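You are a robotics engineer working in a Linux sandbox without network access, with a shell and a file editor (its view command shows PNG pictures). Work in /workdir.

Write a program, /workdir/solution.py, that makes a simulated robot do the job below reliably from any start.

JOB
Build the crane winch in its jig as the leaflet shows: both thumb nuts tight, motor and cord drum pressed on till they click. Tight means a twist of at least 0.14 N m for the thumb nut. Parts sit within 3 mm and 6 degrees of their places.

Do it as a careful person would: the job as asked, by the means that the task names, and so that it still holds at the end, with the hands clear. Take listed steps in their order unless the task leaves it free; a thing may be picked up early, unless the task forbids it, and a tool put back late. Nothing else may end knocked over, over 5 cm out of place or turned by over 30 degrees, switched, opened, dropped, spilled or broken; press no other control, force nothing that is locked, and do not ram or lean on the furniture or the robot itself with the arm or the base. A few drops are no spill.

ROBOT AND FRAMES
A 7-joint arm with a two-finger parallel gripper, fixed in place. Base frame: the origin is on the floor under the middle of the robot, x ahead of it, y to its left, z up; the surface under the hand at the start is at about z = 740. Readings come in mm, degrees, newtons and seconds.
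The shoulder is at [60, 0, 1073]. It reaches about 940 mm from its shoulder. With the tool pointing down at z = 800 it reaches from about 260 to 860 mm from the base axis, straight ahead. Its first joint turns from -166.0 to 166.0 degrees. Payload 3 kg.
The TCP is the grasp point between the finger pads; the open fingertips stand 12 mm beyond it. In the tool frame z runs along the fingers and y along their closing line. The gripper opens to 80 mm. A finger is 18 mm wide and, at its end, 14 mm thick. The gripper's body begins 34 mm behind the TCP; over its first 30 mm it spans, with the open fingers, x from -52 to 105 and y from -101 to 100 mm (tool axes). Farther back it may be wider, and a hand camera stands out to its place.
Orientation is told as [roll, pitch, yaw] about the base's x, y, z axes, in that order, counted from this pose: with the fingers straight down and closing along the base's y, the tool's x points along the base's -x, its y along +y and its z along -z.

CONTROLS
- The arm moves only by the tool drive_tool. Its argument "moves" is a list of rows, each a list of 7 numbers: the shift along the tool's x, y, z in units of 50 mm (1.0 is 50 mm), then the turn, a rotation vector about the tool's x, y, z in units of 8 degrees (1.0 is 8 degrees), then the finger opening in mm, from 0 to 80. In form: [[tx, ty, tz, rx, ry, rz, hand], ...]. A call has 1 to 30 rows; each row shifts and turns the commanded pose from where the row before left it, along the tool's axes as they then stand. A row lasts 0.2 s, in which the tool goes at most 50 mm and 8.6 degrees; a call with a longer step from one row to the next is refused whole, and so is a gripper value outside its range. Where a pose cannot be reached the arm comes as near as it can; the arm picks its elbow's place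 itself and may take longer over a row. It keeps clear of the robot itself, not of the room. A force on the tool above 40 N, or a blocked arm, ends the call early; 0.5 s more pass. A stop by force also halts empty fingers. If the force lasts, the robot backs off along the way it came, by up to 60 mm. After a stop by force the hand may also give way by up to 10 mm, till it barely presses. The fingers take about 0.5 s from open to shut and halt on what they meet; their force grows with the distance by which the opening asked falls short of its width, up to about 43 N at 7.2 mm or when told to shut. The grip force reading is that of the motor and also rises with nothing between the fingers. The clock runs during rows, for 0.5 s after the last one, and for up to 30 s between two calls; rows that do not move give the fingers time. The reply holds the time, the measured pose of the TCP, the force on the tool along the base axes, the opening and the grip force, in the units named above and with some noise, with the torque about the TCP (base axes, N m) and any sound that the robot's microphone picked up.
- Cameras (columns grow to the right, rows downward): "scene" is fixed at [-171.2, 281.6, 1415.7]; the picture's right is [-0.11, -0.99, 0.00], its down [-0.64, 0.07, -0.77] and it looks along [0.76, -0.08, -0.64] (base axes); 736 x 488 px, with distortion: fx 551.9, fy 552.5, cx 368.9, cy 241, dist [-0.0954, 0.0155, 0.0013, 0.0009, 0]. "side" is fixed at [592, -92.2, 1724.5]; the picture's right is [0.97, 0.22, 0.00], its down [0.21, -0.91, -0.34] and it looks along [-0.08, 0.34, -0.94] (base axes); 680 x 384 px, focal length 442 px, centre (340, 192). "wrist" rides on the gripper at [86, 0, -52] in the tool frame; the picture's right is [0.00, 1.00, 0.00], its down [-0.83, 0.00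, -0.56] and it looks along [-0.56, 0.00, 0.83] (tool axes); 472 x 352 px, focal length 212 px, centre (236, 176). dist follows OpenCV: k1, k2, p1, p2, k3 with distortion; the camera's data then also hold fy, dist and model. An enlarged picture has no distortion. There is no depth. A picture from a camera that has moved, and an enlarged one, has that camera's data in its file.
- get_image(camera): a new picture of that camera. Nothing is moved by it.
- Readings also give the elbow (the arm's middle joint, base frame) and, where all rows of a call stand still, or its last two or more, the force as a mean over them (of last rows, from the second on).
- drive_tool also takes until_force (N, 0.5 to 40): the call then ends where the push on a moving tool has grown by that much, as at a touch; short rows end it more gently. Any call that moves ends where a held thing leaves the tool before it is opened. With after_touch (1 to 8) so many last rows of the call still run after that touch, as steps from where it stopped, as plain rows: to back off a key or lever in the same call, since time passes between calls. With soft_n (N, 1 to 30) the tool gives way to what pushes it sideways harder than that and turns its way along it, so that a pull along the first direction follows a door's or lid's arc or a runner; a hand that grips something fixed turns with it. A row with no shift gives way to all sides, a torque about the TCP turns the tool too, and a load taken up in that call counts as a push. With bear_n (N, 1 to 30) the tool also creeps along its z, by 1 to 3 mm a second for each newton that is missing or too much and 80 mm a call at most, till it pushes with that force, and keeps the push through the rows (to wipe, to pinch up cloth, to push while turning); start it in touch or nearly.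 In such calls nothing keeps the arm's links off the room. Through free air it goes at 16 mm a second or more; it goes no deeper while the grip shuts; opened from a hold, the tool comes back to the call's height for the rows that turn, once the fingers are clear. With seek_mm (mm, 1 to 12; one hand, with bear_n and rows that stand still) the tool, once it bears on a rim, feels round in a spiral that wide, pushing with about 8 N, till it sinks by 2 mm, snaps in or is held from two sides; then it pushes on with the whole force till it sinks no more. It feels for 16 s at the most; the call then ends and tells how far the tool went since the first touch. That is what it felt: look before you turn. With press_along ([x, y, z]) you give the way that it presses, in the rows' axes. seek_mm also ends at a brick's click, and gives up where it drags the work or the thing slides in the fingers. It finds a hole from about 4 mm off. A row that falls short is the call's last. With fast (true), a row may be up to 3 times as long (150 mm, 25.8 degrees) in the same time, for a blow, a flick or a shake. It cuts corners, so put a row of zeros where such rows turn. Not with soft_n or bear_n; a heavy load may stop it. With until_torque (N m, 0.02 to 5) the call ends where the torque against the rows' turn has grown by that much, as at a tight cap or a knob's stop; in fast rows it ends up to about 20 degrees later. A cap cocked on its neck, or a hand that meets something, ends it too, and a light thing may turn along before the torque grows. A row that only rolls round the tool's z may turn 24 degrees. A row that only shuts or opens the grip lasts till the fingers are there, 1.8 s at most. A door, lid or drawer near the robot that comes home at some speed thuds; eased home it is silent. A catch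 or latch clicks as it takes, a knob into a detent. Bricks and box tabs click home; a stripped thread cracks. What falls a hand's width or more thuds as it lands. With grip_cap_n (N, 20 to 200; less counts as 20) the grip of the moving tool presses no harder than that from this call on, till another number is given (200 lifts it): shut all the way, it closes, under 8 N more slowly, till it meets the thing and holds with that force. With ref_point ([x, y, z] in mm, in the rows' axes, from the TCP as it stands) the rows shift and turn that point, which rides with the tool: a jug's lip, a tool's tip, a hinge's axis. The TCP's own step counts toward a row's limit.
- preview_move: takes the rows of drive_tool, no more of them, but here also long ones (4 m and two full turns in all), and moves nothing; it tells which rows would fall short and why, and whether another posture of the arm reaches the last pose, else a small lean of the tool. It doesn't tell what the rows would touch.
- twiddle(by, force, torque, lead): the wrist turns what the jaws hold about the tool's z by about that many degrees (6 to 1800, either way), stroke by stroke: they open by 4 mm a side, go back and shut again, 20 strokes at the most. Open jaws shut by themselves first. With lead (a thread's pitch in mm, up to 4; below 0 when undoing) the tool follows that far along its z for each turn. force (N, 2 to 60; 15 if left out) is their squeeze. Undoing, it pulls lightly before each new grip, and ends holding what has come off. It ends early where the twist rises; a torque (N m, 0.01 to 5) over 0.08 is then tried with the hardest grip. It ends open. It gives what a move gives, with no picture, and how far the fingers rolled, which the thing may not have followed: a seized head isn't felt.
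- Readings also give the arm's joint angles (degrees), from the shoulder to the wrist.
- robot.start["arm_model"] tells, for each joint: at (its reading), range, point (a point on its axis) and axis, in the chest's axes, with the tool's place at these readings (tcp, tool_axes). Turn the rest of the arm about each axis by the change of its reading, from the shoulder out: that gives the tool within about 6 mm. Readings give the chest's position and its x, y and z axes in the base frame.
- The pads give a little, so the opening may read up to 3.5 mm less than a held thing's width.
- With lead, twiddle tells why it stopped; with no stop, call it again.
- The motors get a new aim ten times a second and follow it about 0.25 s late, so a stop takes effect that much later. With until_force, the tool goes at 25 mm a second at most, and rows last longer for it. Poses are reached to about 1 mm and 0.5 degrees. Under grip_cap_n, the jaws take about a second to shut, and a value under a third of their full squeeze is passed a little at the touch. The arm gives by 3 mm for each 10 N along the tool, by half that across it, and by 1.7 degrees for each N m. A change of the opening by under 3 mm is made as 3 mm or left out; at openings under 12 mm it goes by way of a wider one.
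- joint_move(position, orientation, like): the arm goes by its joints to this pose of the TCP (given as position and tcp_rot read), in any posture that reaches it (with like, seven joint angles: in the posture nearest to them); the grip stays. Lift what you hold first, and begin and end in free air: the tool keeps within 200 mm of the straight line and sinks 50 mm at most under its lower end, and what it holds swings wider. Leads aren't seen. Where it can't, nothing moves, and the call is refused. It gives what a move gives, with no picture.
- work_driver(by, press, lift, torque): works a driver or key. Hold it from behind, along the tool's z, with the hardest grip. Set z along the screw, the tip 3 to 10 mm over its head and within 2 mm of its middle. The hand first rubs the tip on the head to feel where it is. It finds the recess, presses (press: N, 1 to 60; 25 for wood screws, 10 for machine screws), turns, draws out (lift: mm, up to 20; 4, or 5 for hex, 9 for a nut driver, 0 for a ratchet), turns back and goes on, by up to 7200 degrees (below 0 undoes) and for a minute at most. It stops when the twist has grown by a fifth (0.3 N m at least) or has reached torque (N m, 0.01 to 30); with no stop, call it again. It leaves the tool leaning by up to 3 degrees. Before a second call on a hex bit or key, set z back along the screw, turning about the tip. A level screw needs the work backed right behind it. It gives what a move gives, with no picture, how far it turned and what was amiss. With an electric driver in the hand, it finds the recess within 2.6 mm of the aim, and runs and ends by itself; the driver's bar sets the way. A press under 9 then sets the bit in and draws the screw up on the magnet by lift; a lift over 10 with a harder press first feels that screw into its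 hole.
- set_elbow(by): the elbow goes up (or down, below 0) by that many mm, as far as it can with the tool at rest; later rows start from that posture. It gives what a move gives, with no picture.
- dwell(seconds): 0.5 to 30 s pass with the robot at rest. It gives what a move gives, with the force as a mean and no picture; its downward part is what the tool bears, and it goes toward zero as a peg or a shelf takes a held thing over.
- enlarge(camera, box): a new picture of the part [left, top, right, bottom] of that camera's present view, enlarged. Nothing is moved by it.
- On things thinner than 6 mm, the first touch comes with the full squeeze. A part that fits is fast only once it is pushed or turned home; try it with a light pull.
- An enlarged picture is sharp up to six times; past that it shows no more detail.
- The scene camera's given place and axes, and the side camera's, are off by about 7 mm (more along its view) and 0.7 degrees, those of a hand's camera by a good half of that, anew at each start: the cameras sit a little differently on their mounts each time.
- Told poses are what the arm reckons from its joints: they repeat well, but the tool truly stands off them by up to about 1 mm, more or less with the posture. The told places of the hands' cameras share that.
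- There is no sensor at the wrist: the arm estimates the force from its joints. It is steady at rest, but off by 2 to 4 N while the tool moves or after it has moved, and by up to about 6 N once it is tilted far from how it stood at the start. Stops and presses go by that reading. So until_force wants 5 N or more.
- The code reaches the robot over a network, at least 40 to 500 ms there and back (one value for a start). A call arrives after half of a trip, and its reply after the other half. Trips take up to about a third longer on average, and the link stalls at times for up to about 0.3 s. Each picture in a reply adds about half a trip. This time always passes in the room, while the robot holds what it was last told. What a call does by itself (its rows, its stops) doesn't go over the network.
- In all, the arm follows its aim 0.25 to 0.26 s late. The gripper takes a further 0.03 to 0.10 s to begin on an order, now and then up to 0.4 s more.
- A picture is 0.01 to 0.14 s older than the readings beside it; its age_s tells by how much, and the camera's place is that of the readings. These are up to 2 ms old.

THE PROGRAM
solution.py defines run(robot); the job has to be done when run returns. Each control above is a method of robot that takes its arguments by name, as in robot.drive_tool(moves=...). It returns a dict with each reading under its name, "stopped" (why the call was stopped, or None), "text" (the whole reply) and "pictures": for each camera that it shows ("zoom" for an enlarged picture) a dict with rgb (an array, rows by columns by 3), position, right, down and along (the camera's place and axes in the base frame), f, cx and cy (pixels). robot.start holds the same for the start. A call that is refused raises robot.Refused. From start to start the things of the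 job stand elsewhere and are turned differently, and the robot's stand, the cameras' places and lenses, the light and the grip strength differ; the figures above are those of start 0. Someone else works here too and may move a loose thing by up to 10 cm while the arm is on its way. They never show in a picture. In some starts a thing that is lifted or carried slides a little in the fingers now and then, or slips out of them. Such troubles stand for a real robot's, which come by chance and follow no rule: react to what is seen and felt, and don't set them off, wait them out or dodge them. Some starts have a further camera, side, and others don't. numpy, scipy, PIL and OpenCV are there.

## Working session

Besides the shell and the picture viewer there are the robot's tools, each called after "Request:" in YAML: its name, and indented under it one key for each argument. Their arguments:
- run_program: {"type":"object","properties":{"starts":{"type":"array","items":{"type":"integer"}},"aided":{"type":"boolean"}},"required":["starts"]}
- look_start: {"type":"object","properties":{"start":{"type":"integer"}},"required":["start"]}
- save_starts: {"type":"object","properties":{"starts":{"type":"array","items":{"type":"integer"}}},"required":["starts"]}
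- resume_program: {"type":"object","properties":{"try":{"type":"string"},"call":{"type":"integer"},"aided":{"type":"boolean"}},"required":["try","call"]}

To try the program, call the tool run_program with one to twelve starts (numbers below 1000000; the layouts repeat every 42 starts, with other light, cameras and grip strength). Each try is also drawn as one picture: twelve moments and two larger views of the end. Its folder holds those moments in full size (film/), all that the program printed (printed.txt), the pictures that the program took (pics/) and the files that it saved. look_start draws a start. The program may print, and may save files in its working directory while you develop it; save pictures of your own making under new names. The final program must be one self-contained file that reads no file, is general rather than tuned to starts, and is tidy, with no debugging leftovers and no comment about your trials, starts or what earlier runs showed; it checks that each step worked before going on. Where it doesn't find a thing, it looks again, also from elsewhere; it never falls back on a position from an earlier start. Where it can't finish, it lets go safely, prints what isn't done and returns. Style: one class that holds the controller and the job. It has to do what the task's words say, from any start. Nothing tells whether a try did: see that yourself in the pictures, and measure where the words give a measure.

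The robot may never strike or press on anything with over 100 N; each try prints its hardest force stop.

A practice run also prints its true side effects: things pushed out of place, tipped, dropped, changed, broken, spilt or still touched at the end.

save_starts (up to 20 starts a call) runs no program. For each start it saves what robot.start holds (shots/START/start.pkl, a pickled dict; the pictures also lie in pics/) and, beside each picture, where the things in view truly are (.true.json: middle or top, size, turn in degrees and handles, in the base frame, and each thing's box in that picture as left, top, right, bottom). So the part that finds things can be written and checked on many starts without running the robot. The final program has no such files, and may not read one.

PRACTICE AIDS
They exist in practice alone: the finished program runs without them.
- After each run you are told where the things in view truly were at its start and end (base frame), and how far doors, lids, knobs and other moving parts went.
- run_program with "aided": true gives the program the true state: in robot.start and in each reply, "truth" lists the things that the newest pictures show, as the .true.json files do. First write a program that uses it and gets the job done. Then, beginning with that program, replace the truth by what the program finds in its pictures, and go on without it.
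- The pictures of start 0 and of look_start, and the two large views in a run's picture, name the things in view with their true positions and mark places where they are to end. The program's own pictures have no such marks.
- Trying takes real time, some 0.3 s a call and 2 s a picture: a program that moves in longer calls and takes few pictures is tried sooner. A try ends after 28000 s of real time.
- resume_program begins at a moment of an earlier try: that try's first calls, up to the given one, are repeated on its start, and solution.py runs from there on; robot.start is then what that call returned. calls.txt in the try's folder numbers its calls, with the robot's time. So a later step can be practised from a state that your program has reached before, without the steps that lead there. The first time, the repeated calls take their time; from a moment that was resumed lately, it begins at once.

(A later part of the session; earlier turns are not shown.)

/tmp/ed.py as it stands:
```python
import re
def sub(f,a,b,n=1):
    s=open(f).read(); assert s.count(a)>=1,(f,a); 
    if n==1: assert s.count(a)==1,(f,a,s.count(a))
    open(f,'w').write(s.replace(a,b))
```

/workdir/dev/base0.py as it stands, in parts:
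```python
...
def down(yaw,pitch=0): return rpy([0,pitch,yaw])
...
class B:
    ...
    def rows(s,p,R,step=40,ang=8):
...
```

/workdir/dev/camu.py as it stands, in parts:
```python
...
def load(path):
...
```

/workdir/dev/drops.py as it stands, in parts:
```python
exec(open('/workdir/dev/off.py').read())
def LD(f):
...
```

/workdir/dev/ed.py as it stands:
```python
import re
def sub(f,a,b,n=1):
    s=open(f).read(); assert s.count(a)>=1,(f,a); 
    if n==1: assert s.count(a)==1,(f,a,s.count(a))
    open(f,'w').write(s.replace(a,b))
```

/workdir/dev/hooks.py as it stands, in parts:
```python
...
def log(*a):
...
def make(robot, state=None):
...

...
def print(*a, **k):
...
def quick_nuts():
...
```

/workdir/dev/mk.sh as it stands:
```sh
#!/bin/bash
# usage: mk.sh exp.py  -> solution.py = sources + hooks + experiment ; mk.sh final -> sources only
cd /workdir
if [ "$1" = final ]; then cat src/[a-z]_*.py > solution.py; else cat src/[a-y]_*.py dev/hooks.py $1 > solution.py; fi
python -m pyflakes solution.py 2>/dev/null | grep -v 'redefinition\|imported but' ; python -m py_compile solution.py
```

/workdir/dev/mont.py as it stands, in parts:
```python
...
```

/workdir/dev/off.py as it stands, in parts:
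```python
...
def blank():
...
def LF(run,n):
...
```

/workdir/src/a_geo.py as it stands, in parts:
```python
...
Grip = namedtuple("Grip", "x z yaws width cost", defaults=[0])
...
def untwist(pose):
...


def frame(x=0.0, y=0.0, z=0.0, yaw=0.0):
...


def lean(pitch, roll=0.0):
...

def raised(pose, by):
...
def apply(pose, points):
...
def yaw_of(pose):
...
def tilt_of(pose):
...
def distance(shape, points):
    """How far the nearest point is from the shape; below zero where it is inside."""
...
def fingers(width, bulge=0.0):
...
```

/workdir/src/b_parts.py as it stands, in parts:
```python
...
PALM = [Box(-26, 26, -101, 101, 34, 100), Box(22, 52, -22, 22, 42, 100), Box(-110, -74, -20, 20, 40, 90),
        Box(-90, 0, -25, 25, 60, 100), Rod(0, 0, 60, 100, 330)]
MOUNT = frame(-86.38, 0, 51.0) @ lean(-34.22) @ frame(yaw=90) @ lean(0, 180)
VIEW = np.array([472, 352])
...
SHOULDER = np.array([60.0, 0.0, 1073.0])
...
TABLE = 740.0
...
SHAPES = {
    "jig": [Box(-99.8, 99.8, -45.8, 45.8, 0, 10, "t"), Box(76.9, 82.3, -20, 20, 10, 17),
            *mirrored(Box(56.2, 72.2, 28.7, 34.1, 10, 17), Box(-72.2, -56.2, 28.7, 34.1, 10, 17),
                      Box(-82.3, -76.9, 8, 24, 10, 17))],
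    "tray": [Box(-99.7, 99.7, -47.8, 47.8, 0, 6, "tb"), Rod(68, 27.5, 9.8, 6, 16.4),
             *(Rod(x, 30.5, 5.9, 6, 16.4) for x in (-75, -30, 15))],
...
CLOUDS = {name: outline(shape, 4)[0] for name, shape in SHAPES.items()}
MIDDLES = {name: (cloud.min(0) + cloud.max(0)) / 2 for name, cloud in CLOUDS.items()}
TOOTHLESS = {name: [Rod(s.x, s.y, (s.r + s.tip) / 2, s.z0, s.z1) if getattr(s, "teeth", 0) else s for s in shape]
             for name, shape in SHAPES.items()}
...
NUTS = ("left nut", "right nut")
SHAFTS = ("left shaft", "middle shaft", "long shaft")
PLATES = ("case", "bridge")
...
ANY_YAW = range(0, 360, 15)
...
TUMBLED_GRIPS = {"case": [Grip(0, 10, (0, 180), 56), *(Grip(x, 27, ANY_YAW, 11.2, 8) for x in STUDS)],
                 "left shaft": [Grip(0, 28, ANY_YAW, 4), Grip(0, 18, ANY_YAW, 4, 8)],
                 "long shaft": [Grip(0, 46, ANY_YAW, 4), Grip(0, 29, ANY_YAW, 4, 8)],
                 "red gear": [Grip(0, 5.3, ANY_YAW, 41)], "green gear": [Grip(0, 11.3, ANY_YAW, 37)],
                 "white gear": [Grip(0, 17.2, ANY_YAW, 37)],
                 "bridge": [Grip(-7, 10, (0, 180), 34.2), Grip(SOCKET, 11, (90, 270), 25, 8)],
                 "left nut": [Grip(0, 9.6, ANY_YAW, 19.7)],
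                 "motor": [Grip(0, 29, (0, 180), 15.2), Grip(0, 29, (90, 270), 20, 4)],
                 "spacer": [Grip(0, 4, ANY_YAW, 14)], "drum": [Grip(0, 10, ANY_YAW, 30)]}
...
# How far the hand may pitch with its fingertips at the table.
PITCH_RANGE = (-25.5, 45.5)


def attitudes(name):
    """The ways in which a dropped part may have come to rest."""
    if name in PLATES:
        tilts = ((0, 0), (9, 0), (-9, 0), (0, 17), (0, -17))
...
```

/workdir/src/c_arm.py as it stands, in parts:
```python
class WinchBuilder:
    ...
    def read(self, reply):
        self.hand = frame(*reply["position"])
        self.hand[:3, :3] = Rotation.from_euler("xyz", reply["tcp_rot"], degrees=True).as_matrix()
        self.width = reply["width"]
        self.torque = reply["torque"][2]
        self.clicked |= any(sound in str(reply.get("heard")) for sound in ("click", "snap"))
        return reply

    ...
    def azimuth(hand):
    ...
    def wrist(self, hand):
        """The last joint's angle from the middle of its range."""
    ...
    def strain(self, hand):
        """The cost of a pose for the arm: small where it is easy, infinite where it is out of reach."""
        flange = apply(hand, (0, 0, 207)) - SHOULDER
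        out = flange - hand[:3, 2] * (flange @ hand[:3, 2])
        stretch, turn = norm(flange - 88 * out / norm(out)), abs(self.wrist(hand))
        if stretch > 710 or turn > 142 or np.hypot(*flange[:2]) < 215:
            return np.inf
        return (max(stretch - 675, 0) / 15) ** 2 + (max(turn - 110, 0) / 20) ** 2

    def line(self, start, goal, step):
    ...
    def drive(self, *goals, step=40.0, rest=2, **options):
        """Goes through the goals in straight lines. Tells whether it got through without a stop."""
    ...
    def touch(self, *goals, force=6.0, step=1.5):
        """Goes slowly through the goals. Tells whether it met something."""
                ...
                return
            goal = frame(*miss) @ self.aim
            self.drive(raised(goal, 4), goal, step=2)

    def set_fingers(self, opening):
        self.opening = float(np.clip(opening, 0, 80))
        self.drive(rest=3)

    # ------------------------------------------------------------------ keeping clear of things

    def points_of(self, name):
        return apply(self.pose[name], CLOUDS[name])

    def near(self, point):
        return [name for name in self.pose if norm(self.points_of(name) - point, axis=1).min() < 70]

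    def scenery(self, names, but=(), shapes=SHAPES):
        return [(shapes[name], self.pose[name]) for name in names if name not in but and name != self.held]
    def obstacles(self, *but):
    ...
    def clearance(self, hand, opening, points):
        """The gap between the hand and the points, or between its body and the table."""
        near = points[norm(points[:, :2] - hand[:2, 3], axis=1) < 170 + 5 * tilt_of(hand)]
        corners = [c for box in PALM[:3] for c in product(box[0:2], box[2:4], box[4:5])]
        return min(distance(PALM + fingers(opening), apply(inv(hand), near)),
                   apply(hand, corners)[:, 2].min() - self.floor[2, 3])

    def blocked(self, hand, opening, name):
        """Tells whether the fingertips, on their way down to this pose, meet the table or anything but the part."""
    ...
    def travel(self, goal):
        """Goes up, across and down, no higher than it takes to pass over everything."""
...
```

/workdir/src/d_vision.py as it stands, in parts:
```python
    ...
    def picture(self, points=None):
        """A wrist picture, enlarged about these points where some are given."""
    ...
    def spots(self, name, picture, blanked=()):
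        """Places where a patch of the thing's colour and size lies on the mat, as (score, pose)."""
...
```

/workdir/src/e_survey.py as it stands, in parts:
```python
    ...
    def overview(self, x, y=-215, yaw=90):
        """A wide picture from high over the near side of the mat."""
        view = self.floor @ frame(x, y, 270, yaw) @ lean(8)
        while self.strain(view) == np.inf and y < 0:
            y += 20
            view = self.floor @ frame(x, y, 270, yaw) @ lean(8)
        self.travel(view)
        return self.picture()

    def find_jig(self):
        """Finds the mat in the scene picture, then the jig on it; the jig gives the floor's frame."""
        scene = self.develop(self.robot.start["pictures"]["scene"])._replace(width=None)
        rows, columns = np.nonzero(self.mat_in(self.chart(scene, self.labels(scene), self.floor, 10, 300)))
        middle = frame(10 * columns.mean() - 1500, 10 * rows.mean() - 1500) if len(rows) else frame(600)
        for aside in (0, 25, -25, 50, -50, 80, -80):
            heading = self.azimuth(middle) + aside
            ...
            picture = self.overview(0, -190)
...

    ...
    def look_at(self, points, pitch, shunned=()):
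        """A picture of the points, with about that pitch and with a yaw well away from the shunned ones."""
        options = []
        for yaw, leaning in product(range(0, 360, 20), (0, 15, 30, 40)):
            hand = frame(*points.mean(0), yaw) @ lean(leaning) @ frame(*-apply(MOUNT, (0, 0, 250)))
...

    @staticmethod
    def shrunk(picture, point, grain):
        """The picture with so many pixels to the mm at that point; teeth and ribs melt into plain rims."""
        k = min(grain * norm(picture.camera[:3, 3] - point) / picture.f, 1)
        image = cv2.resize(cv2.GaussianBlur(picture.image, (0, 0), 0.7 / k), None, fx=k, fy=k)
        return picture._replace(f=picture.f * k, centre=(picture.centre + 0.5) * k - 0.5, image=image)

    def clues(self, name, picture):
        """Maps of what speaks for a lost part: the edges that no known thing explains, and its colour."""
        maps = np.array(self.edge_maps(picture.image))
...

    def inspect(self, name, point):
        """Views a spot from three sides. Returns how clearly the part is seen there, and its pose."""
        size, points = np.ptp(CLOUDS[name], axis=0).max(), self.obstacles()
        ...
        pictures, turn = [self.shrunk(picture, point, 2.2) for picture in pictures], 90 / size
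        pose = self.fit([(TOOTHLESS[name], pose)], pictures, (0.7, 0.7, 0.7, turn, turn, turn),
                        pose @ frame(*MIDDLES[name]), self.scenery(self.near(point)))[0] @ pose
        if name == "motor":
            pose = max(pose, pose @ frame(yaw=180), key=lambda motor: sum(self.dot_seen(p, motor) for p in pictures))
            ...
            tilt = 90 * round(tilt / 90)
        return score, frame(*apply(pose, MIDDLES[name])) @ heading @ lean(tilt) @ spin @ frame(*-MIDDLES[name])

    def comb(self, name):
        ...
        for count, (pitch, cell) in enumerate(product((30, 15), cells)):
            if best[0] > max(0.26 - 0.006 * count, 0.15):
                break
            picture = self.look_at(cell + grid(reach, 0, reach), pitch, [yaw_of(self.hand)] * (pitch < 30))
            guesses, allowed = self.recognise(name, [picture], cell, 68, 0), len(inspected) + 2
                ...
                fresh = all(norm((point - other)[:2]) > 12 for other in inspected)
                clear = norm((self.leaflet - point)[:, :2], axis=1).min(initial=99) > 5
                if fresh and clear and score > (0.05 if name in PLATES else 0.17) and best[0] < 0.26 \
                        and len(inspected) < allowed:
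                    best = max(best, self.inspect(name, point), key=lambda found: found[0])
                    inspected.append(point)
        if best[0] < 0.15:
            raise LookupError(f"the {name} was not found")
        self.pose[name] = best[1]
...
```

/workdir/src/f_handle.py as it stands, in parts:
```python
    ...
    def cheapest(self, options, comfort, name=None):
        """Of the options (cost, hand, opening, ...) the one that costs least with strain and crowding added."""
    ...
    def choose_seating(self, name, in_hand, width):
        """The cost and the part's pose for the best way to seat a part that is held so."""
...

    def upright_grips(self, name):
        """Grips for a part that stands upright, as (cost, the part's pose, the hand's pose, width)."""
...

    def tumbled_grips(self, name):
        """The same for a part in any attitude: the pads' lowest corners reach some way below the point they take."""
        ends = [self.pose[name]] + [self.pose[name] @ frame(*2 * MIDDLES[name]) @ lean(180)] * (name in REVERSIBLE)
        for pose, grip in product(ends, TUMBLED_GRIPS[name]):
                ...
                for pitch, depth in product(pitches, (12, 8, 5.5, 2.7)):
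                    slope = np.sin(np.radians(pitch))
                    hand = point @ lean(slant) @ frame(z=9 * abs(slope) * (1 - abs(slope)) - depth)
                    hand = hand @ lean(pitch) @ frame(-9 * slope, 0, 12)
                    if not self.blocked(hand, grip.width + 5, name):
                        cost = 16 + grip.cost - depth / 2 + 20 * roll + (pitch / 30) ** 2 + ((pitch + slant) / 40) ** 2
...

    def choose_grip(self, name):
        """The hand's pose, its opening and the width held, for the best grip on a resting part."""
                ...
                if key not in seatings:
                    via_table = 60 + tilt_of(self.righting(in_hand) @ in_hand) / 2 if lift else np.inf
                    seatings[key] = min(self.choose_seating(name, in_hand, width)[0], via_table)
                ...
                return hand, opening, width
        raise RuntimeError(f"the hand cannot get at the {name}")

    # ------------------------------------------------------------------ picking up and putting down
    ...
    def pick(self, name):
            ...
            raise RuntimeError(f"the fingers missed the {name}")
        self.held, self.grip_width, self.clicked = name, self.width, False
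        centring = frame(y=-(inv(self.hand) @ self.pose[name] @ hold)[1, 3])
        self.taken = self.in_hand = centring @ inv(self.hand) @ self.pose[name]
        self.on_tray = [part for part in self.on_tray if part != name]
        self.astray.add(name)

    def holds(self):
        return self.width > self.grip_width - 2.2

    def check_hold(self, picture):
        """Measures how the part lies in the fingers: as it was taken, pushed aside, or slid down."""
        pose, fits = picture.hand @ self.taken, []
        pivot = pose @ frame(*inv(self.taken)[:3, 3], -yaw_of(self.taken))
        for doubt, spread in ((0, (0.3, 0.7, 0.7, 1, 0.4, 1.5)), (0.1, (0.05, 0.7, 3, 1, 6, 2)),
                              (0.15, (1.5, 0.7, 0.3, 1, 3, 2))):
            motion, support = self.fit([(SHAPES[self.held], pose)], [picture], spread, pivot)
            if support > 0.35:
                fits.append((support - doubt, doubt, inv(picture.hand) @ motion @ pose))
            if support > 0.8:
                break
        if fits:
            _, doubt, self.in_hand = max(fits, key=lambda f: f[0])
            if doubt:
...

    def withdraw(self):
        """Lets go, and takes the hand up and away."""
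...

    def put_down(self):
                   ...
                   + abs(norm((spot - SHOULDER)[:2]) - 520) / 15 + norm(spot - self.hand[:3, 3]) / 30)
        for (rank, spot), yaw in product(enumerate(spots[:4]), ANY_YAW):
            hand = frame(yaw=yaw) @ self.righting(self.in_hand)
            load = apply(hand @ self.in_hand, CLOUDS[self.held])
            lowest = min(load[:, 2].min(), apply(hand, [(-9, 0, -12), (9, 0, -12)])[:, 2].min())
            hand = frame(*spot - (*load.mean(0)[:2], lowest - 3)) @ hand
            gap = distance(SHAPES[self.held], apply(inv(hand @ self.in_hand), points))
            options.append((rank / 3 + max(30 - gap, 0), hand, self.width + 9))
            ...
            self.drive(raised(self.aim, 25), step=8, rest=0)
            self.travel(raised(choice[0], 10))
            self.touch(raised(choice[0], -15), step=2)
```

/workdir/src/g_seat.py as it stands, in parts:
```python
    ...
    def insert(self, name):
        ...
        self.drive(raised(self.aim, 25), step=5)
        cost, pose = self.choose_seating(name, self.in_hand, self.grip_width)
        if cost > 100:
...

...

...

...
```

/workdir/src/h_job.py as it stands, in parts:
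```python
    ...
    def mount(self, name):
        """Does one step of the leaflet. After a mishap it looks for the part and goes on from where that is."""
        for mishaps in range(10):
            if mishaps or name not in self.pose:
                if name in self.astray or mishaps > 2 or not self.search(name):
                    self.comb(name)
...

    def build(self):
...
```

View /workdir/dev/m1.png

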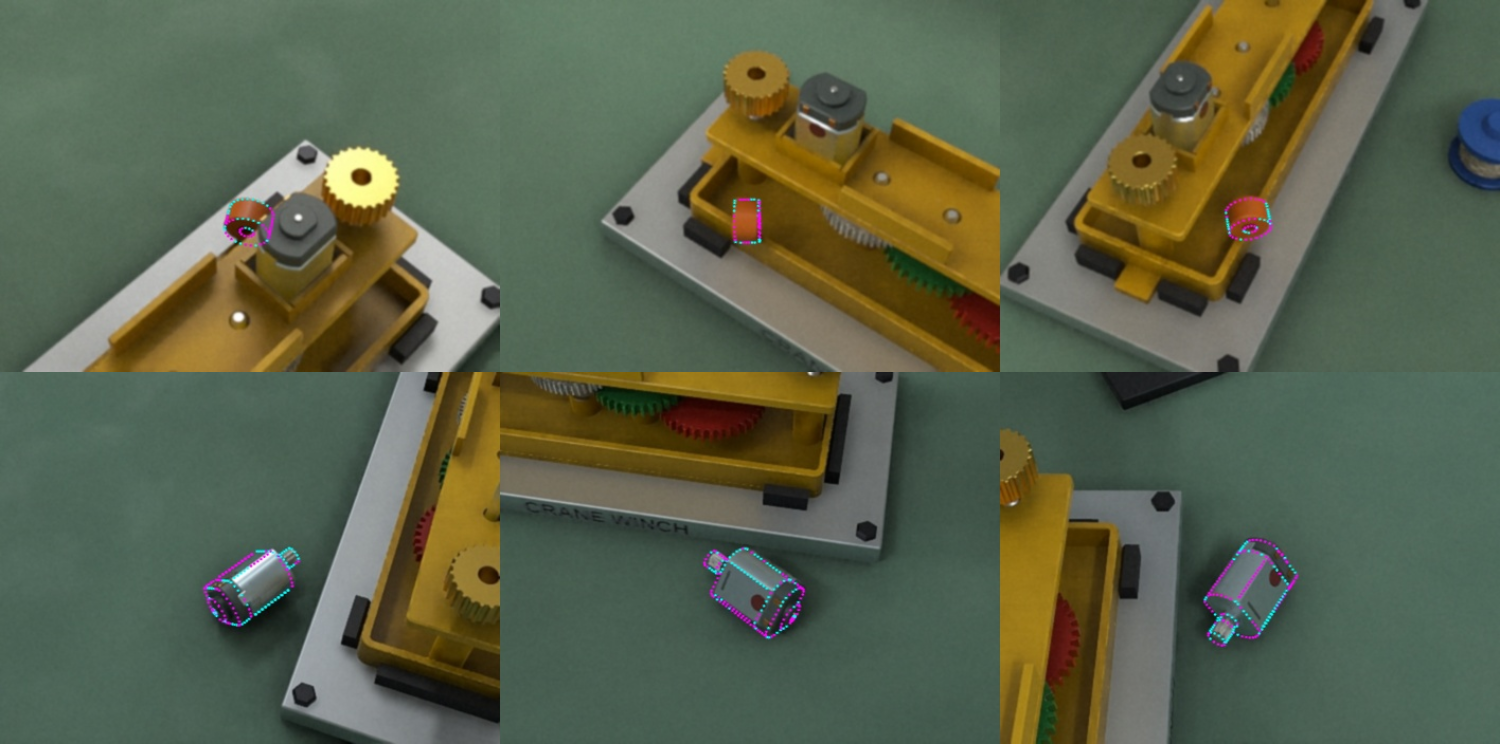

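```bash
cd /workdir && python - <<'E'
exec(open('dev/ed.py').read())
# arm posture
sub('src/c_arm.py',"""        self.torque = reply["torque"][2]
""","""        self.joints = reply["joint angles"]
""")
sub('src/c_arm.py',"""        return (max(stretch - 675, 0) / 15) ** 2 + (max(turn - 110, 0) / 20) ** 2
""","""        return (max(stretch - 675, 215 - stretch, 0) / 15) ** 2 + (max(turn - 110, 0) / 20) ** 2
""")
sub('src/c_arm.py',"""    # ------------------------------------------------------------------ keeping clear of things
""","""    def unwind(self):
        \"\"\"Where the elbow has swung aside, takes the empty hand high up and puts the arm in its easy posture.\"\"\"
        if abs(self.joints[2]) < 50:
            return
        heading, height = float(self.azimuth(self.floor)), TABLE + 360
        self.drive(raised(self.aim, height - self.aim[2, 3]))
        place = apply(frame(*SHOULDER[:2], height, heading), (450, 0, 0))
        with suppress(self.robot.Refused):
            self.read(self.robot.joint_move(position=place.tolist(), orientation=[0.0, 0.0, heading + 45],
                                            like=[heading, -20.0, 0.0, 135.0, 0.0, 60.0, -45.0]))
        self.aim = self.hand

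    # ------------------------------------------------------------------ keeping clear of things
""")
sub('src/e_survey.py',"while self.strain(view) == np.inf and y < 0:","while self.strain(view) > 1 and y < -100:")
sub('src/e_survey.py',"""        options = []
        for yaw, leaning in product(range(0, 360, 20), (0, 15, 30, 40)):""","""        self.unwind()
        options = []
        for yaw, leaning in product(range(0, 360, 20), (0, 15, 30, 40)):""")
# finder
sub('src/e_survey.py',"""        pose = self.fit([(TOOTHLESS[name], pose)], pictures, (0.7, 0.7, 0.7, turn, turn, turn),
                        pose @ frame(*MIDDLES[name]), self.scenery(self.near(point)))[0] @ pose
""","""        motion, support = self.fit([(TOOTHLESS[name], pose)], pictures, (0.7, 0.7, 0.7, turn, turn, turn),
                                   pose @ frame(*MIDDLES[name]), self.scenery(self.near(point)))
        score, pose = score + support / 2, motion @ pose
        middle = apply(pose, MIDDLES[name])
        if again and score > 0.4 and norm((middle - point)[:2]) > 12:
            return self.inspect(name, middle, again - 1)
""")
sub('src/e_survey.py',"""    def inspect(self, name, point):
        \"\"\"Views a spot from three sides. Returns how clearly the part is seen there, and its pose.\"\"\"""","""    def inspect(self, name, point, again=2):
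        \"\"\"Views a spot from three sides, anew if the part lies aside. Returns how clearly it is seen, and its pose.\"\"\"""")
sub('src/e_survey.py',"return score, frame(*apply(pose, MIDDLES[name])) @ heading","return score, frame(*middle) @ heading")
sub('src/e_survey.py',"""            if best[0] > max(0.26 - 0.006 * count, 0.15):
                break
""","""            if best[0] > max(0.54 - 0.02 * count, 0.44) or (best[0] > 0.44 and norm(best[1][:2, 3] - last[:2]) < 5):
                break
""")
sub('src/e_survey.py',"""                clear = norm((self.leaflet - point)[:, :2], axis=1).min(initial=99) > 5
                if fresh and clear and score > (0.05 if name in PLATES else 0.17) and best[0] < 0.26 \\
                        and len(inspected) < allowed:
""","""                clear = norm((self.leaflet - point)[:, :2], axis=1).min(initial=99) > 5
                likely = score > (0.05 if name in PLATES else 0.17) and norm((point - SHOULDER)[:2]) > 200
                if fresh and clear and likely and best[0] < 0.54 and len(inspected) < allowed:
""")
sub('src/e_survey.py',"        if best[0] < 0.15:\n","        if best[0] < 0.36:\n")
# grips
sub('src/b_parts.py',"""                 "motor": [Grip(0, 29, (0, 180), 15.2), Grip(0, 29, (90, 270), 20, 4)],""",
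"""                 "motor": [Grip(0, 29, (0, 180), 15.2), Grip(0, 29, (55, 75, 105, 125, 235, 255, 285, 305), 20, 4)],""")
sub('src/b_parts.py',"""PITCH_RANGE = (-25.5, 45.5)
""","""PITCH_RANGE = (-25.5, 45.5)
# How a part may lie in the fingers: as it was taken, slid down, pushed aside, slid far down. Each has the share of
# found edges under which it is tried, its handicap, how far the part has sunk, and the spread about that.
HOLDS = ((1.0, 0, 0, (0.3, 0.7, 0.7, 1, 0.4, 1.5)), (0.8, 0.1, 0, (0.05, 0.7, 3, 1, 6, 2)),
         (0.8, 0.15, 0, (1.5, 0.7, 0.3, 1, 3, 2)), (0.55, 0.15, 13, (1, 0.7, 4, 1, 6, 2)))
""")
s=open('src/f_handle.py').read()
a=s.index('    def check_hold'); b=s.index('    def withdraw')
s=s[:a]+'''    def check_hold(self, picture):
        """Measures how the part lies in the fingers."""
        best, taken = 0.0, self.taken
        for poor, handicap, sunk, spread in HOLDS:
            if best < poor:
                pose = picture.hand @ taken @ frame(z=-sunk)
                pivot = picture.hand @ taken @ frame(*inv(taken)[:3, 3], -yaw_of(taken))
                motion, support = self.fit([(SHAPES[self.held], pose)], [picture], spread, pivot)
                if support > max(best + handicap, 0.35):
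                    best, self.in_hand = support - handicap, inv(picture.hand) @ motion @ pose
                    self.taken = self.in_hand if handicap else taken

'''+s[b:]
s=s.replace('''    def tumbled_grips(self, name):
        """The same for a part in any attitude: the pads' lowest corners reach some way below the point they take."""
''','''    @staticmethod
    def reaching(depth, pitch):
        """The pitched hand whose pads take the origin and reach so far below it."""
        slope = np.sin(np.radians(pitch))
        return frame(z=9 * abs(slope) * (1 - abs(slope)) - depth) @ lean(pitch) @ frame(-9 * slope, 0, 12)

    def tumbled_grips(self, name):
        """The same as upright_grips, for a part in any attitude."""
''').replace('''                    slope = np.sin(np.radians(pitch))
                    hand = point @ lean(slant) @ frame(z=9 * abs(slope) * (1 - abs(slope)) - depth)
                    hand = hand @ lean(pitch) @ frame(-9 * slope, 0, 12)
''','''                    hand = point @ lean(slant) @ self.reaching(depth, pitch)
''').replace('''        raise RuntimeError(f"the hand cannot get at the {name}")
''','''        self.fish_out(name)
        raise RuntimeError(f"the {name} lies where it cannot be gripped well")

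    def fish_out(self, name):
        """Takes hold of a part however it comes, so that it can be set down in the open."""
        middle, options = apply(self.pose[name], MIDDLES[name]), []
        for yaw, pitch, aside, depth in product(ANY_YAW, (*PITCH_RANGE, 0, 25), (-5, 0, 5), (7, 3, 1)):
            hand = frame(*middle, yaw) @ frame(aside) @ self.reaching(depth, pitch)
            cloud = apply(inv(hand), self.points_of(name))
            width = np.ptp(cloud[:, 1])
            if width < 70 and distance(PALM, cloud) > 3 and not self.blocked(hand, 0.7 * width, name):
                options.append((width / 4 + abs(aside) - 2 * depth + (pitch / 30) ** 2, raised(hand, 2.5), width + 5))
        cost, *choice = self.cheapest(options, 10, name)
        if cost < 250:
            hand, self.opening = choice
            self.travel(raised(hand, 40))
            self.touch(raised(hand, -2.5), force=8, step=3)
            self.set_fingers(0)
            if self.width > 1.5:
                self.take(name, inv(self.hand) @ self.pose[name])
''').replace('''        self.held, self.grip_width, self.clicked = name, self.width, False
        centring = frame(y=-(inv(self.hand) @ self.pose[name] @ hold)[1, 3])
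        self.taken = self.in_hand = centring @ inv(self.hand) @ self.pose[name]
''','''        centring = frame(y=-(inv(self.hand) @ self.pose[name] @ hold)[1, 3])
        self.take(name, centring @ inv(self.hand) @ self.pose[name])

    def take(self, name, in_hand):
        self.held, self.grip_width, self.clicked = name, self.width, False
        self.taken = self.in_hand = in_hand
''').replace('''            self.travel(raised(choice[0], 10))
''','''            self.travel(raised(choice[0], 25))
''')
open('src/f_handle.py','w').write(s)
sub('src/g_seat.py',"self.choose_seating(name, self.in_hand, self.grip_width)","self.choose_seating(name, raised(self.in_hand, -1.5), self.grip_width)")
sub('src/h_job.py',"""        for mishaps in range(10):
""","""        for mishaps in range(10):
            self.unwind()
""")
E
grep -n 'self.torque' src/*; cat >> dev/off.py <<'E'
def LS(run,tag):
    w=blank(); w.__dict__.update(pickle.load(open(glob.glob(f'/workdir/runs/{run}/state_{tag}.pkl')[0],'rb'))); w.joints=[0]*7; return w
def describe(w,name,h):
    P=inv(w.floor)@h
    return f'at {np.round(P[:3,3],1)} yaw {yaw_of(P):.0f} pitch {-np.degrees(np.arcsin(h[2,0])):.0f} roll {np.degrees(np.arcsin(h[2,1])):.0f} wrist {w.wrist(h):.0f} in-hand tilt {tilt_of(inv(h)@w.pose[name]):.0f}'
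E
cat > dev/t1.py <<'E'
exec(open('/workdir/dev/off.py').read())
for run,tag,name in (('031_start3','grip353','motor'),('031_start14','grip410','spacer')):
    w=LS(run,tag); t=time.time()
    class Stop(Exception): pass
    def tr(h): print('   fish',describe(w,name,raised(h,-42.5)),w.opening); raise Stop
    w.travel=tr
    try:
        h,o,wd=w.choose_grip(name); print(name,describe(w,name,h),o,wd)
    except (Stop,RuntimeError) as e: print(repr(e))
    print(time.time()-t)
# big slide of the drum
w,d=LF('031_start11',154); p=d['pictures'][0]; w.held='drum'; w.taken=w.in_hand=inv(p.hand)@d['body'][0][1]
f=w.fit
def fit(*a): o=f(*a); print('  q',round(o[1],2)); return o
w.fit=fit; w.check_hold(p); print(apply(w.in_hand,MIDDLES['drum']),tilt_of(w.in_hand))
E
python dev/t1.py
```

```text
   fish at [ 58.9 -68.3  15.2] yaw 90 pitch -0 roll 0 wrist 13 in-hand tilt 90 40.176985728861155
Stop()
2.498603105545044
   fish at [-51.2 -33.1  37.4] yaw 90 pitch -26 roll 0 wrist 24 in-hand tilt 78 18.382842420127645
Stop()
4.280321836471558
  q 0.24
  q 0.25
  q 0.25
  q 0.63
[  1.19173156   0.07928269 -19.28786848] 1.3747924984456394
```

```bash
cd /workdir && cat > dev/t1.py <<'E'
exec(open('/workdir/dev/off.py').read())
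name='motor'; w=LS('031_start3','grip353'); print(np.round(inv(w.floor)@w.pose[name],2))
for cost,pose,hand,width in w.tumbled_grips(name):
    ih=inv(hand)@pose
    print(round(cost,1),describe(w,name,hand),width,'palm',round(distance(PALM,apply(ih,CLOUDS[name])),1),'seat',round(w.choose_seating(name,ih,width)[0],1),'clr',round(w.clearance(raised(hand,2.5),width+5,w.obstacles(name)),1),'strain',w.strain(hand))
for g in TUMBLED_GRIPS[name]:
    for y in g.yaws: print(y, round((w.pose[name]@frame(yaw=y))[2,1],2))
E
python dev/t1.py
```

```text
[[ -0.27   0.39   0.88  42.43]
 [ -0.5    0.72  -0.48 -59.41]
 [ -0.82  -0.57   0.    10.25]
 [  0.     0.     0.     1.  ]]
0 -0.57
180 0.57
55 0.35
75 0.65
105 0.94
125 1.0
235 -0.35
255 -0.65
285 -0.94
305 -1.0
```

```bash
cd /workdir && python - <<'E'
exec(open('dev/ed.py').read())
sub('src/b_parts.py',"""                 "motor": [Grip(0, 29, (0, 180), 15.2), Grip(0, 29, (55, 75, 105, 125, 235, 255, 285, 305), 20, 4)],""",
"""                 "motor": [Grip(0, 29, (0, 180), 15.2), Grip(0, 29, (45, 75, 105, 135, 225, 255, 285, 315), 20, 4)],""")
E
python dev/t1.py | head -30
```

```text
[[ -0.27   0.39   0.88  42.43]
 [ -0.5    0.72  -0.48 -59.41]
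 [ -0.82  -0.57   0.    10.25]
 [  0.     0.     0.     1.  ]]
25.9 at [ 67.4 -74.2  16.6] yaw -28 pitch -0 roll 10 wrist 131 in-hand tilt 90 20 palm 30.5 seat inf clr 0.1 strain 1.0733426407525994
27.3 at [ 67.2 -74.6  19.4] yaw -28 pitch -0 roll 10 wrist 131 in-hand tilt 90 20 palm 33.3 seat inf clr 2.0 strain 1.0729253128299245
29.8 at [ 65.7 -73.8  19.3] yaw -31 pitch -25 roll 10 wrist 133 in-hand tilt 115 20 palm 25.8 seat inf clr -13.7 strain 1.346812932710887
31.2 at [ 65.5 -74.3  22.1] yaw -31 pitch -25 roll 10 wrist 133 in-hand tilt 115 20 palm 28.3 seat inf clr -13.1 strain 1.3463642860620115
24.3 at [ 70.7 -76.6  19.4] yaw -24 pitch 45 roll 10 wrist 126 in-hand tilt 44 20 palm 33.2 seat 759.5 clr 5.1 strain 0.6393143454266529
25.7 at [ 70.5 -77.   22.2] yaw -24 pitch 45 roll 10 wrist 126 in-hand tilt 44 20 palm 35.1 seat 848.6 clr 7.1 strain 0.6389587513988977
24.6 at [ 68.  -74.9  18.5] yaw -27 pitch 15 roll 10 wrist 129 in-hand tilt 75 20 palm 31.6 seat inf clr 5.4 strain 0.9292134426311262
26.0 at [ 67.8 -75.3  21.3] yaw -27 pitch 15 roll 10 wrist 129 in-hand tilt 75 20 palm 34.3 seat inf clr 8.0 strain 0.9288162745839897
27.5 at [ 66.7 -74.1  18.2] yaw -29 pitch -12 roll 10 wrist 132 in-hand tilt 102 20 palm 28.4 seat inf clr -7.7 strain 1.1951514019614584
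28.9 at [ 66.4 -74.6  21. ] yaw -29 pitch -12 roll 10 wrist 132 in-hand tilt 102 20 palm 31.1 seat inf clr -7.4 strain 1.1947179285361347
24.0 at [ 69.  -75.7  19.5] yaw -26 pitch 29 roll 10 wrist 128 in-hand tilt 60 20 palm 32.3 seat inf clr 5.8 strain 0.7876218552428379
25.4 at [ 68.8 -76.1  22.2] yaw -26 pitch 29 roll 10 wrist 128 in-hand tilt 60 20 palm 34.7 seat 883.4 clr 7.7 strain 0.7872447345903
25.9 at [ 67.4 -74.2  16.6] yaw 152 pitch 0 roll -10 wrist -49 in-hand tilt 90 20 palm 30.5 seat inf clr 0.1 strain 0.0
27.3 at [ 67.2 -74.6  19.4] yaw 152 pitch 0 roll -10 wrist -49 in-hand tilt 90 20 palm 33.3 seat inf clr 2.0 strain 0.0
24.1 at [ 68.6 -75.4  19.3] yaw 154 pitch -25 roll -10 wrist -52 in-hand tilt 64 20 palm 32.1 seat inf clr 6.0 strain 0.0
25.5 at [ 68.4 -75.9  22.1] yaw 154 pitch -25 roll -10 wrist -52 in-hand tilt 64 20 palm 34.6 seat 884.0 clr 8.0 strain 0.0
34.6 at [ 63.6 -72.7  19.4] yaw 147 pitch 45 roll -10 wrist -45 in-hand tilt 136 20 palm 21.0 seat inf clr -18.4 strain 0.0
36.0 at [ 63.4 -73.2  22.2] yaw 147 pitch 45 roll -10 wrist -45 in-hand tilt 136 20 palm 23.0 seat inf clr -16.4 strain 0.0
27.9 at [ 66.5 -74.1  18.5] yaw 150 pitch 15 roll -10 wrist -48 in-hand tilt 105 20 palm 27.8 seat inf clr -6.2 strain 0.0
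29.3 at [ 66.2 -74.5  21.3] yaw 150 pitch 15 roll -10 wrist -48 in-hand tilt 105 20 palm 30.5 seat inf clr -4.1 strain 0.0
24.8 at [ 67.8 -74.8  18.2] yaw 153 pitch -12 roll -10 wrist -50 in-hand tilt 78 20 palm 31.4 seat inf clr 5.0 strain 0.0
26.2 at [ 67.6 -75.2  21. ] yaw 153 pitch -12 roll -10 wrist -50 in-hand tilt 78 20 palm 34.2 seat inf clr 7.7 strain 0.0
30.8 at [ 65.3 -73.7  19.5] yaw 149 pitch 29 roll -10 wrist -46 in-hand tilt 120 20 palm 25.0 seat inf clr -12.3 strain 0.0
32.2 at [ 65.1 -74.1  22.2] yaw 149 pitch 29 roll -10 wrist -46 in-hand tilt 120 20 palm 27.4 seat inf clr -10.1 strain 0.0
0 -0.57
180 0.57
```

```bash
cd /workdir && python - <<'E'
exec(open('dev/ed.py').read())
sub('src/a_geo.py',"""MOUNT = frame(""","""CORNERS = np.array([corner for box in PALM[:3] for corner in product(box[0:2], box[2:4], box[4:5])])
MOUNT = frame(""")
sub('src/c_arm.py',"""        corners = [c for box in PALM[:3] for c in product(box[0:2], box[2:4], box[4:5])]
""","")
sub('src/c_arm.py',"apply(hand, corners)[:, 2]","apply(hand, CORNERS)[:, 2]")
s=open('src/f_handle.py').read()
a=s.index('    @staticmethod\n    def righting'); b=s.index('    def upright_grips')
s=s[:a]+'''    @staticmethod
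    def righting(name, in_hand):
        """The pitched hand that stands a held part on the table at the origin, as nearly upright as there is room for."""
        load = apply(in_hand, CLOUDS[name])
        for pitch in np.linspace(np.clip(np.degrees(np.arctan2(-in_hand[0, 2], in_hand[2, 2])), -45, 66), 0, 30):
            lowest = apply(lean(pitch), [*load, (-9, 0, -12), (9, 0, -12)])[:, 2].min()
            if apply(lean(pitch), CORNERS)[:, 2].min() > lowest + 3:
                break
        return frame(*-apply(lean(pitch), load).mean(0)[:2], -lowest) @ lean(pitch)

'''+s[b:]
s=s.replace("tilt_of(self.righting(in_hand) @ in_hand)","tilt_of(self.righting(name, in_hand) @ in_hand)")
s=s.replace('''        for (rank, spot), yaw in product(enumerate(spots[:4]), ANY_YAW):
            hand = frame(yaw=yaw) @ self.righting(self.in_hand)
            load = apply(hand @ self.in_hand, CLOUDS[self.held])
            lowest = min(load[:, 2].min(), apply(hand, [(-9, 0, -12), (9, 0, -12)])[:, 2].min())
            hand = frame(*spot - (*load.mean(0)[:2], lowest - 3)) @ hand
''','''        upright = raised(self.righting(self.held, self.in_hand), 3)
        for (rank, spot), yaw in product(enumerate(spots[:4]), ANY_YAW):
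            hand = frame(*spot, yaw) @ upright
''')
open('src/f_handle.py','w').write(s)
E
cat > dev/t1.py <<'E'
exec(open('/workdir/dev/off.py').read())
for run,tag,name in (('031_start3','grip353','motor'),('031_start3','grip210','left nut'),('031_start14','grip205','left nut')):
    w=LS(run,tag); t=time.time()
    h,o,wd=w.choose_grip(name); ih=inv(h)@w.pose[name]; r=w.righting(name,ih); print(name,describe(w,name,h),o,wd,'righting',untwist(r).round(1),tilt_of(r@ih))
    print(time.time()-t)
E
python dev/t1.py; awk 'length>120{print FILENAME": "FNR}' src/*
```

```text
Traceback (most recent call last):
  File "<stdin>", line 2, in <module>
  File "<string>", line 3, in sub
AssertionError: ('src/a_geo.py', 'MOUNT = frame(')
Traceback (most recent call last):
  File "/workdir/dev/t1.py", line 4, in <module>
    h,o,wd=w.choose_grip(name); ih=inv(h)@w.pose[name]; r=w.righting(name,ih); print(name,describe(w,name,h),o,wd,'righting',untwist(r).round(1),tilt_of(r@ih))
                                                          ~~~~~~~~~~^^^^^^^^^
TypeError: WinchBuilder.righting() takes 1 positional argument but 2 were given
```

```bash
cd /workdir && python - <<'E'
exec(open('dev/ed.py').read())
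sub('src/b_parts.py',"""MOUNT = frame(""","""CORNERS = np.array([corner for box in PALM[:3] for corner in product(box[0:2], box[2:4], box[4:5])])
MOUNT = frame(""")
sub('src/c_arm.py',"""        corners = [c for box in PALM[:3] for c in product(box[0:2], box[2:4], box[4:5])]
""","")
sub('src/c_arm.py',"apply(hand, corners)[:, 2]","apply(hand, CORNERS)[:, 2]")
s=open('src/f_handle.py').read()
a=s.index('    @staticmethod\n    def righting'); b=s.index('    def upright_grips')
s=s[:a]+'''    @staticmethod
    def righting(name, in_hand):
        """The pitched hand that stands a held part on a table at the origin, as upright as there is room for."""
        load = apply(in_hand, CLOUDS[name])
        for pitch in np.linspace(np.clip(np.degrees(np.arctan2(-in_hand[0, 2], in_hand[2, 2])), -45, 66), 0, 30):
            lowest = apply(lean(pitch), np.r_[load, [(-9, 0, -12), (9, 0, -12)]])[:, 2].min()
            if apply(lean(pitch), CORNERS)[:, 2].min() > lowest + 3:
                break
        return frame(*-apply(lean(pitch), load).mean(0)[:2], -lowest) @ lean(pitch)

'''+s[b:]
s=s.replace("tilt_of(self.righting(in_hand) @ in_hand)","tilt_of(self.righting(name, in_hand) @ in_hand)")
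s=s.replace('''        for (rank, spot), yaw in product(enumerate(spots[:4]), ANY_YAW):
            hand = frame(yaw=yaw) @ self.righting(self.in_hand)
            load = apply(hand @ self.in_hand, CLOUDS[self.held])
            lowest = min(load[:, 2].min(), apply(hand, [(-9, 0, -12), (9, 0, -12)])[:, 2].min())
            hand = frame(*spot - (*load.mean(0)[:2], lowest - 3)) @ hand
''','''        upright = raised(self.righting(self.held, self.in_hand), 3)
        for (rank, spot), yaw in product(enumerate(spots[:4]), ANY_YAW):
            hand = frame(*spot, yaw) @ upright
''')
open('src/f_handle.py','w').write(s)
E
python dev/t1.py; awk 'length>120{print FILENAME": "FNR}' src/*
```

```text
motor at [ 68.6 -75.4  19.3] yaw 154 pitch -25 roll -10 wrist -52 in-hand tilt 64 32 20 righting [ 8.8  0.  30.7  0.  62.3  0. ] 2.2241379310343103
0.12413167953491211
left nut at [-150.    38.7   16.7] yaw -118 pitch 46 roll 0 wrist -114 in-hand tilt 44 31.7 19.7 righting [ -5.1   0.   16.5   0.  -26.1   0. ] 18.413793103448292
0.12556171417236328
left nut at [-73.2 -61.4  13.5] yaw 89 pitch -25 roll -0 wrist 26 in-hand tilt 155 31.7 19.7 righting [ 8.2  0.  15.2  0.  47.8  0. ] 106.70689655172414
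0.4534626007080078
```

```bash
cd /workdir && cat >> dev/hooks.py <<'E'
def lab_drops(robot, groups):
    """opens the fingers once in mid-carry for one part of each group"""
    rng = np.random.default_rng(int(robot.start['pictures']['scene']['rgb'].astype(int).sum()))
    DROP = [g[rng.integers(len(g))] for g in groups]
    log('LAB drops', DROP)
    _r = WinchBuilder.run_rows
    def run_rows(self, rows, goal, **o):
        if self.held in DROP and len(rows) > 9 and not o:
            DROP.remove(self.held); k = int(rng.integers(3, min(len(rows), 28) - 1))
            self.read(self.robot.drive_tool(moves=rows[:k] + [r[:6] + [min(self.width + 8, 80)] for r in rows[k:k + 2]]))
            self.aim, self.grip_width = self.hand, 99
            raise RuntimeError(f'LAB dropped the {self.held} at row {k} of {len(rows)}')
        return _r(self, rows, goal, **o)
    WinchBuilder.run_rows = run_rows
E
cat > dev/x.py <<'E'
def run(robot):
    quick_nuts()
    lab_drops(robot, [SHAFTS, ('red gear', 'green gear', 'white gear'), ('case', 'bridge', 'motor', 'motor'), (*NUTS, 'spacer', 'spacer', 'drum', 'drum')])
    make(robot).build()
E
dev/mk.sh dev/x.py
```

```text
(no output)
```

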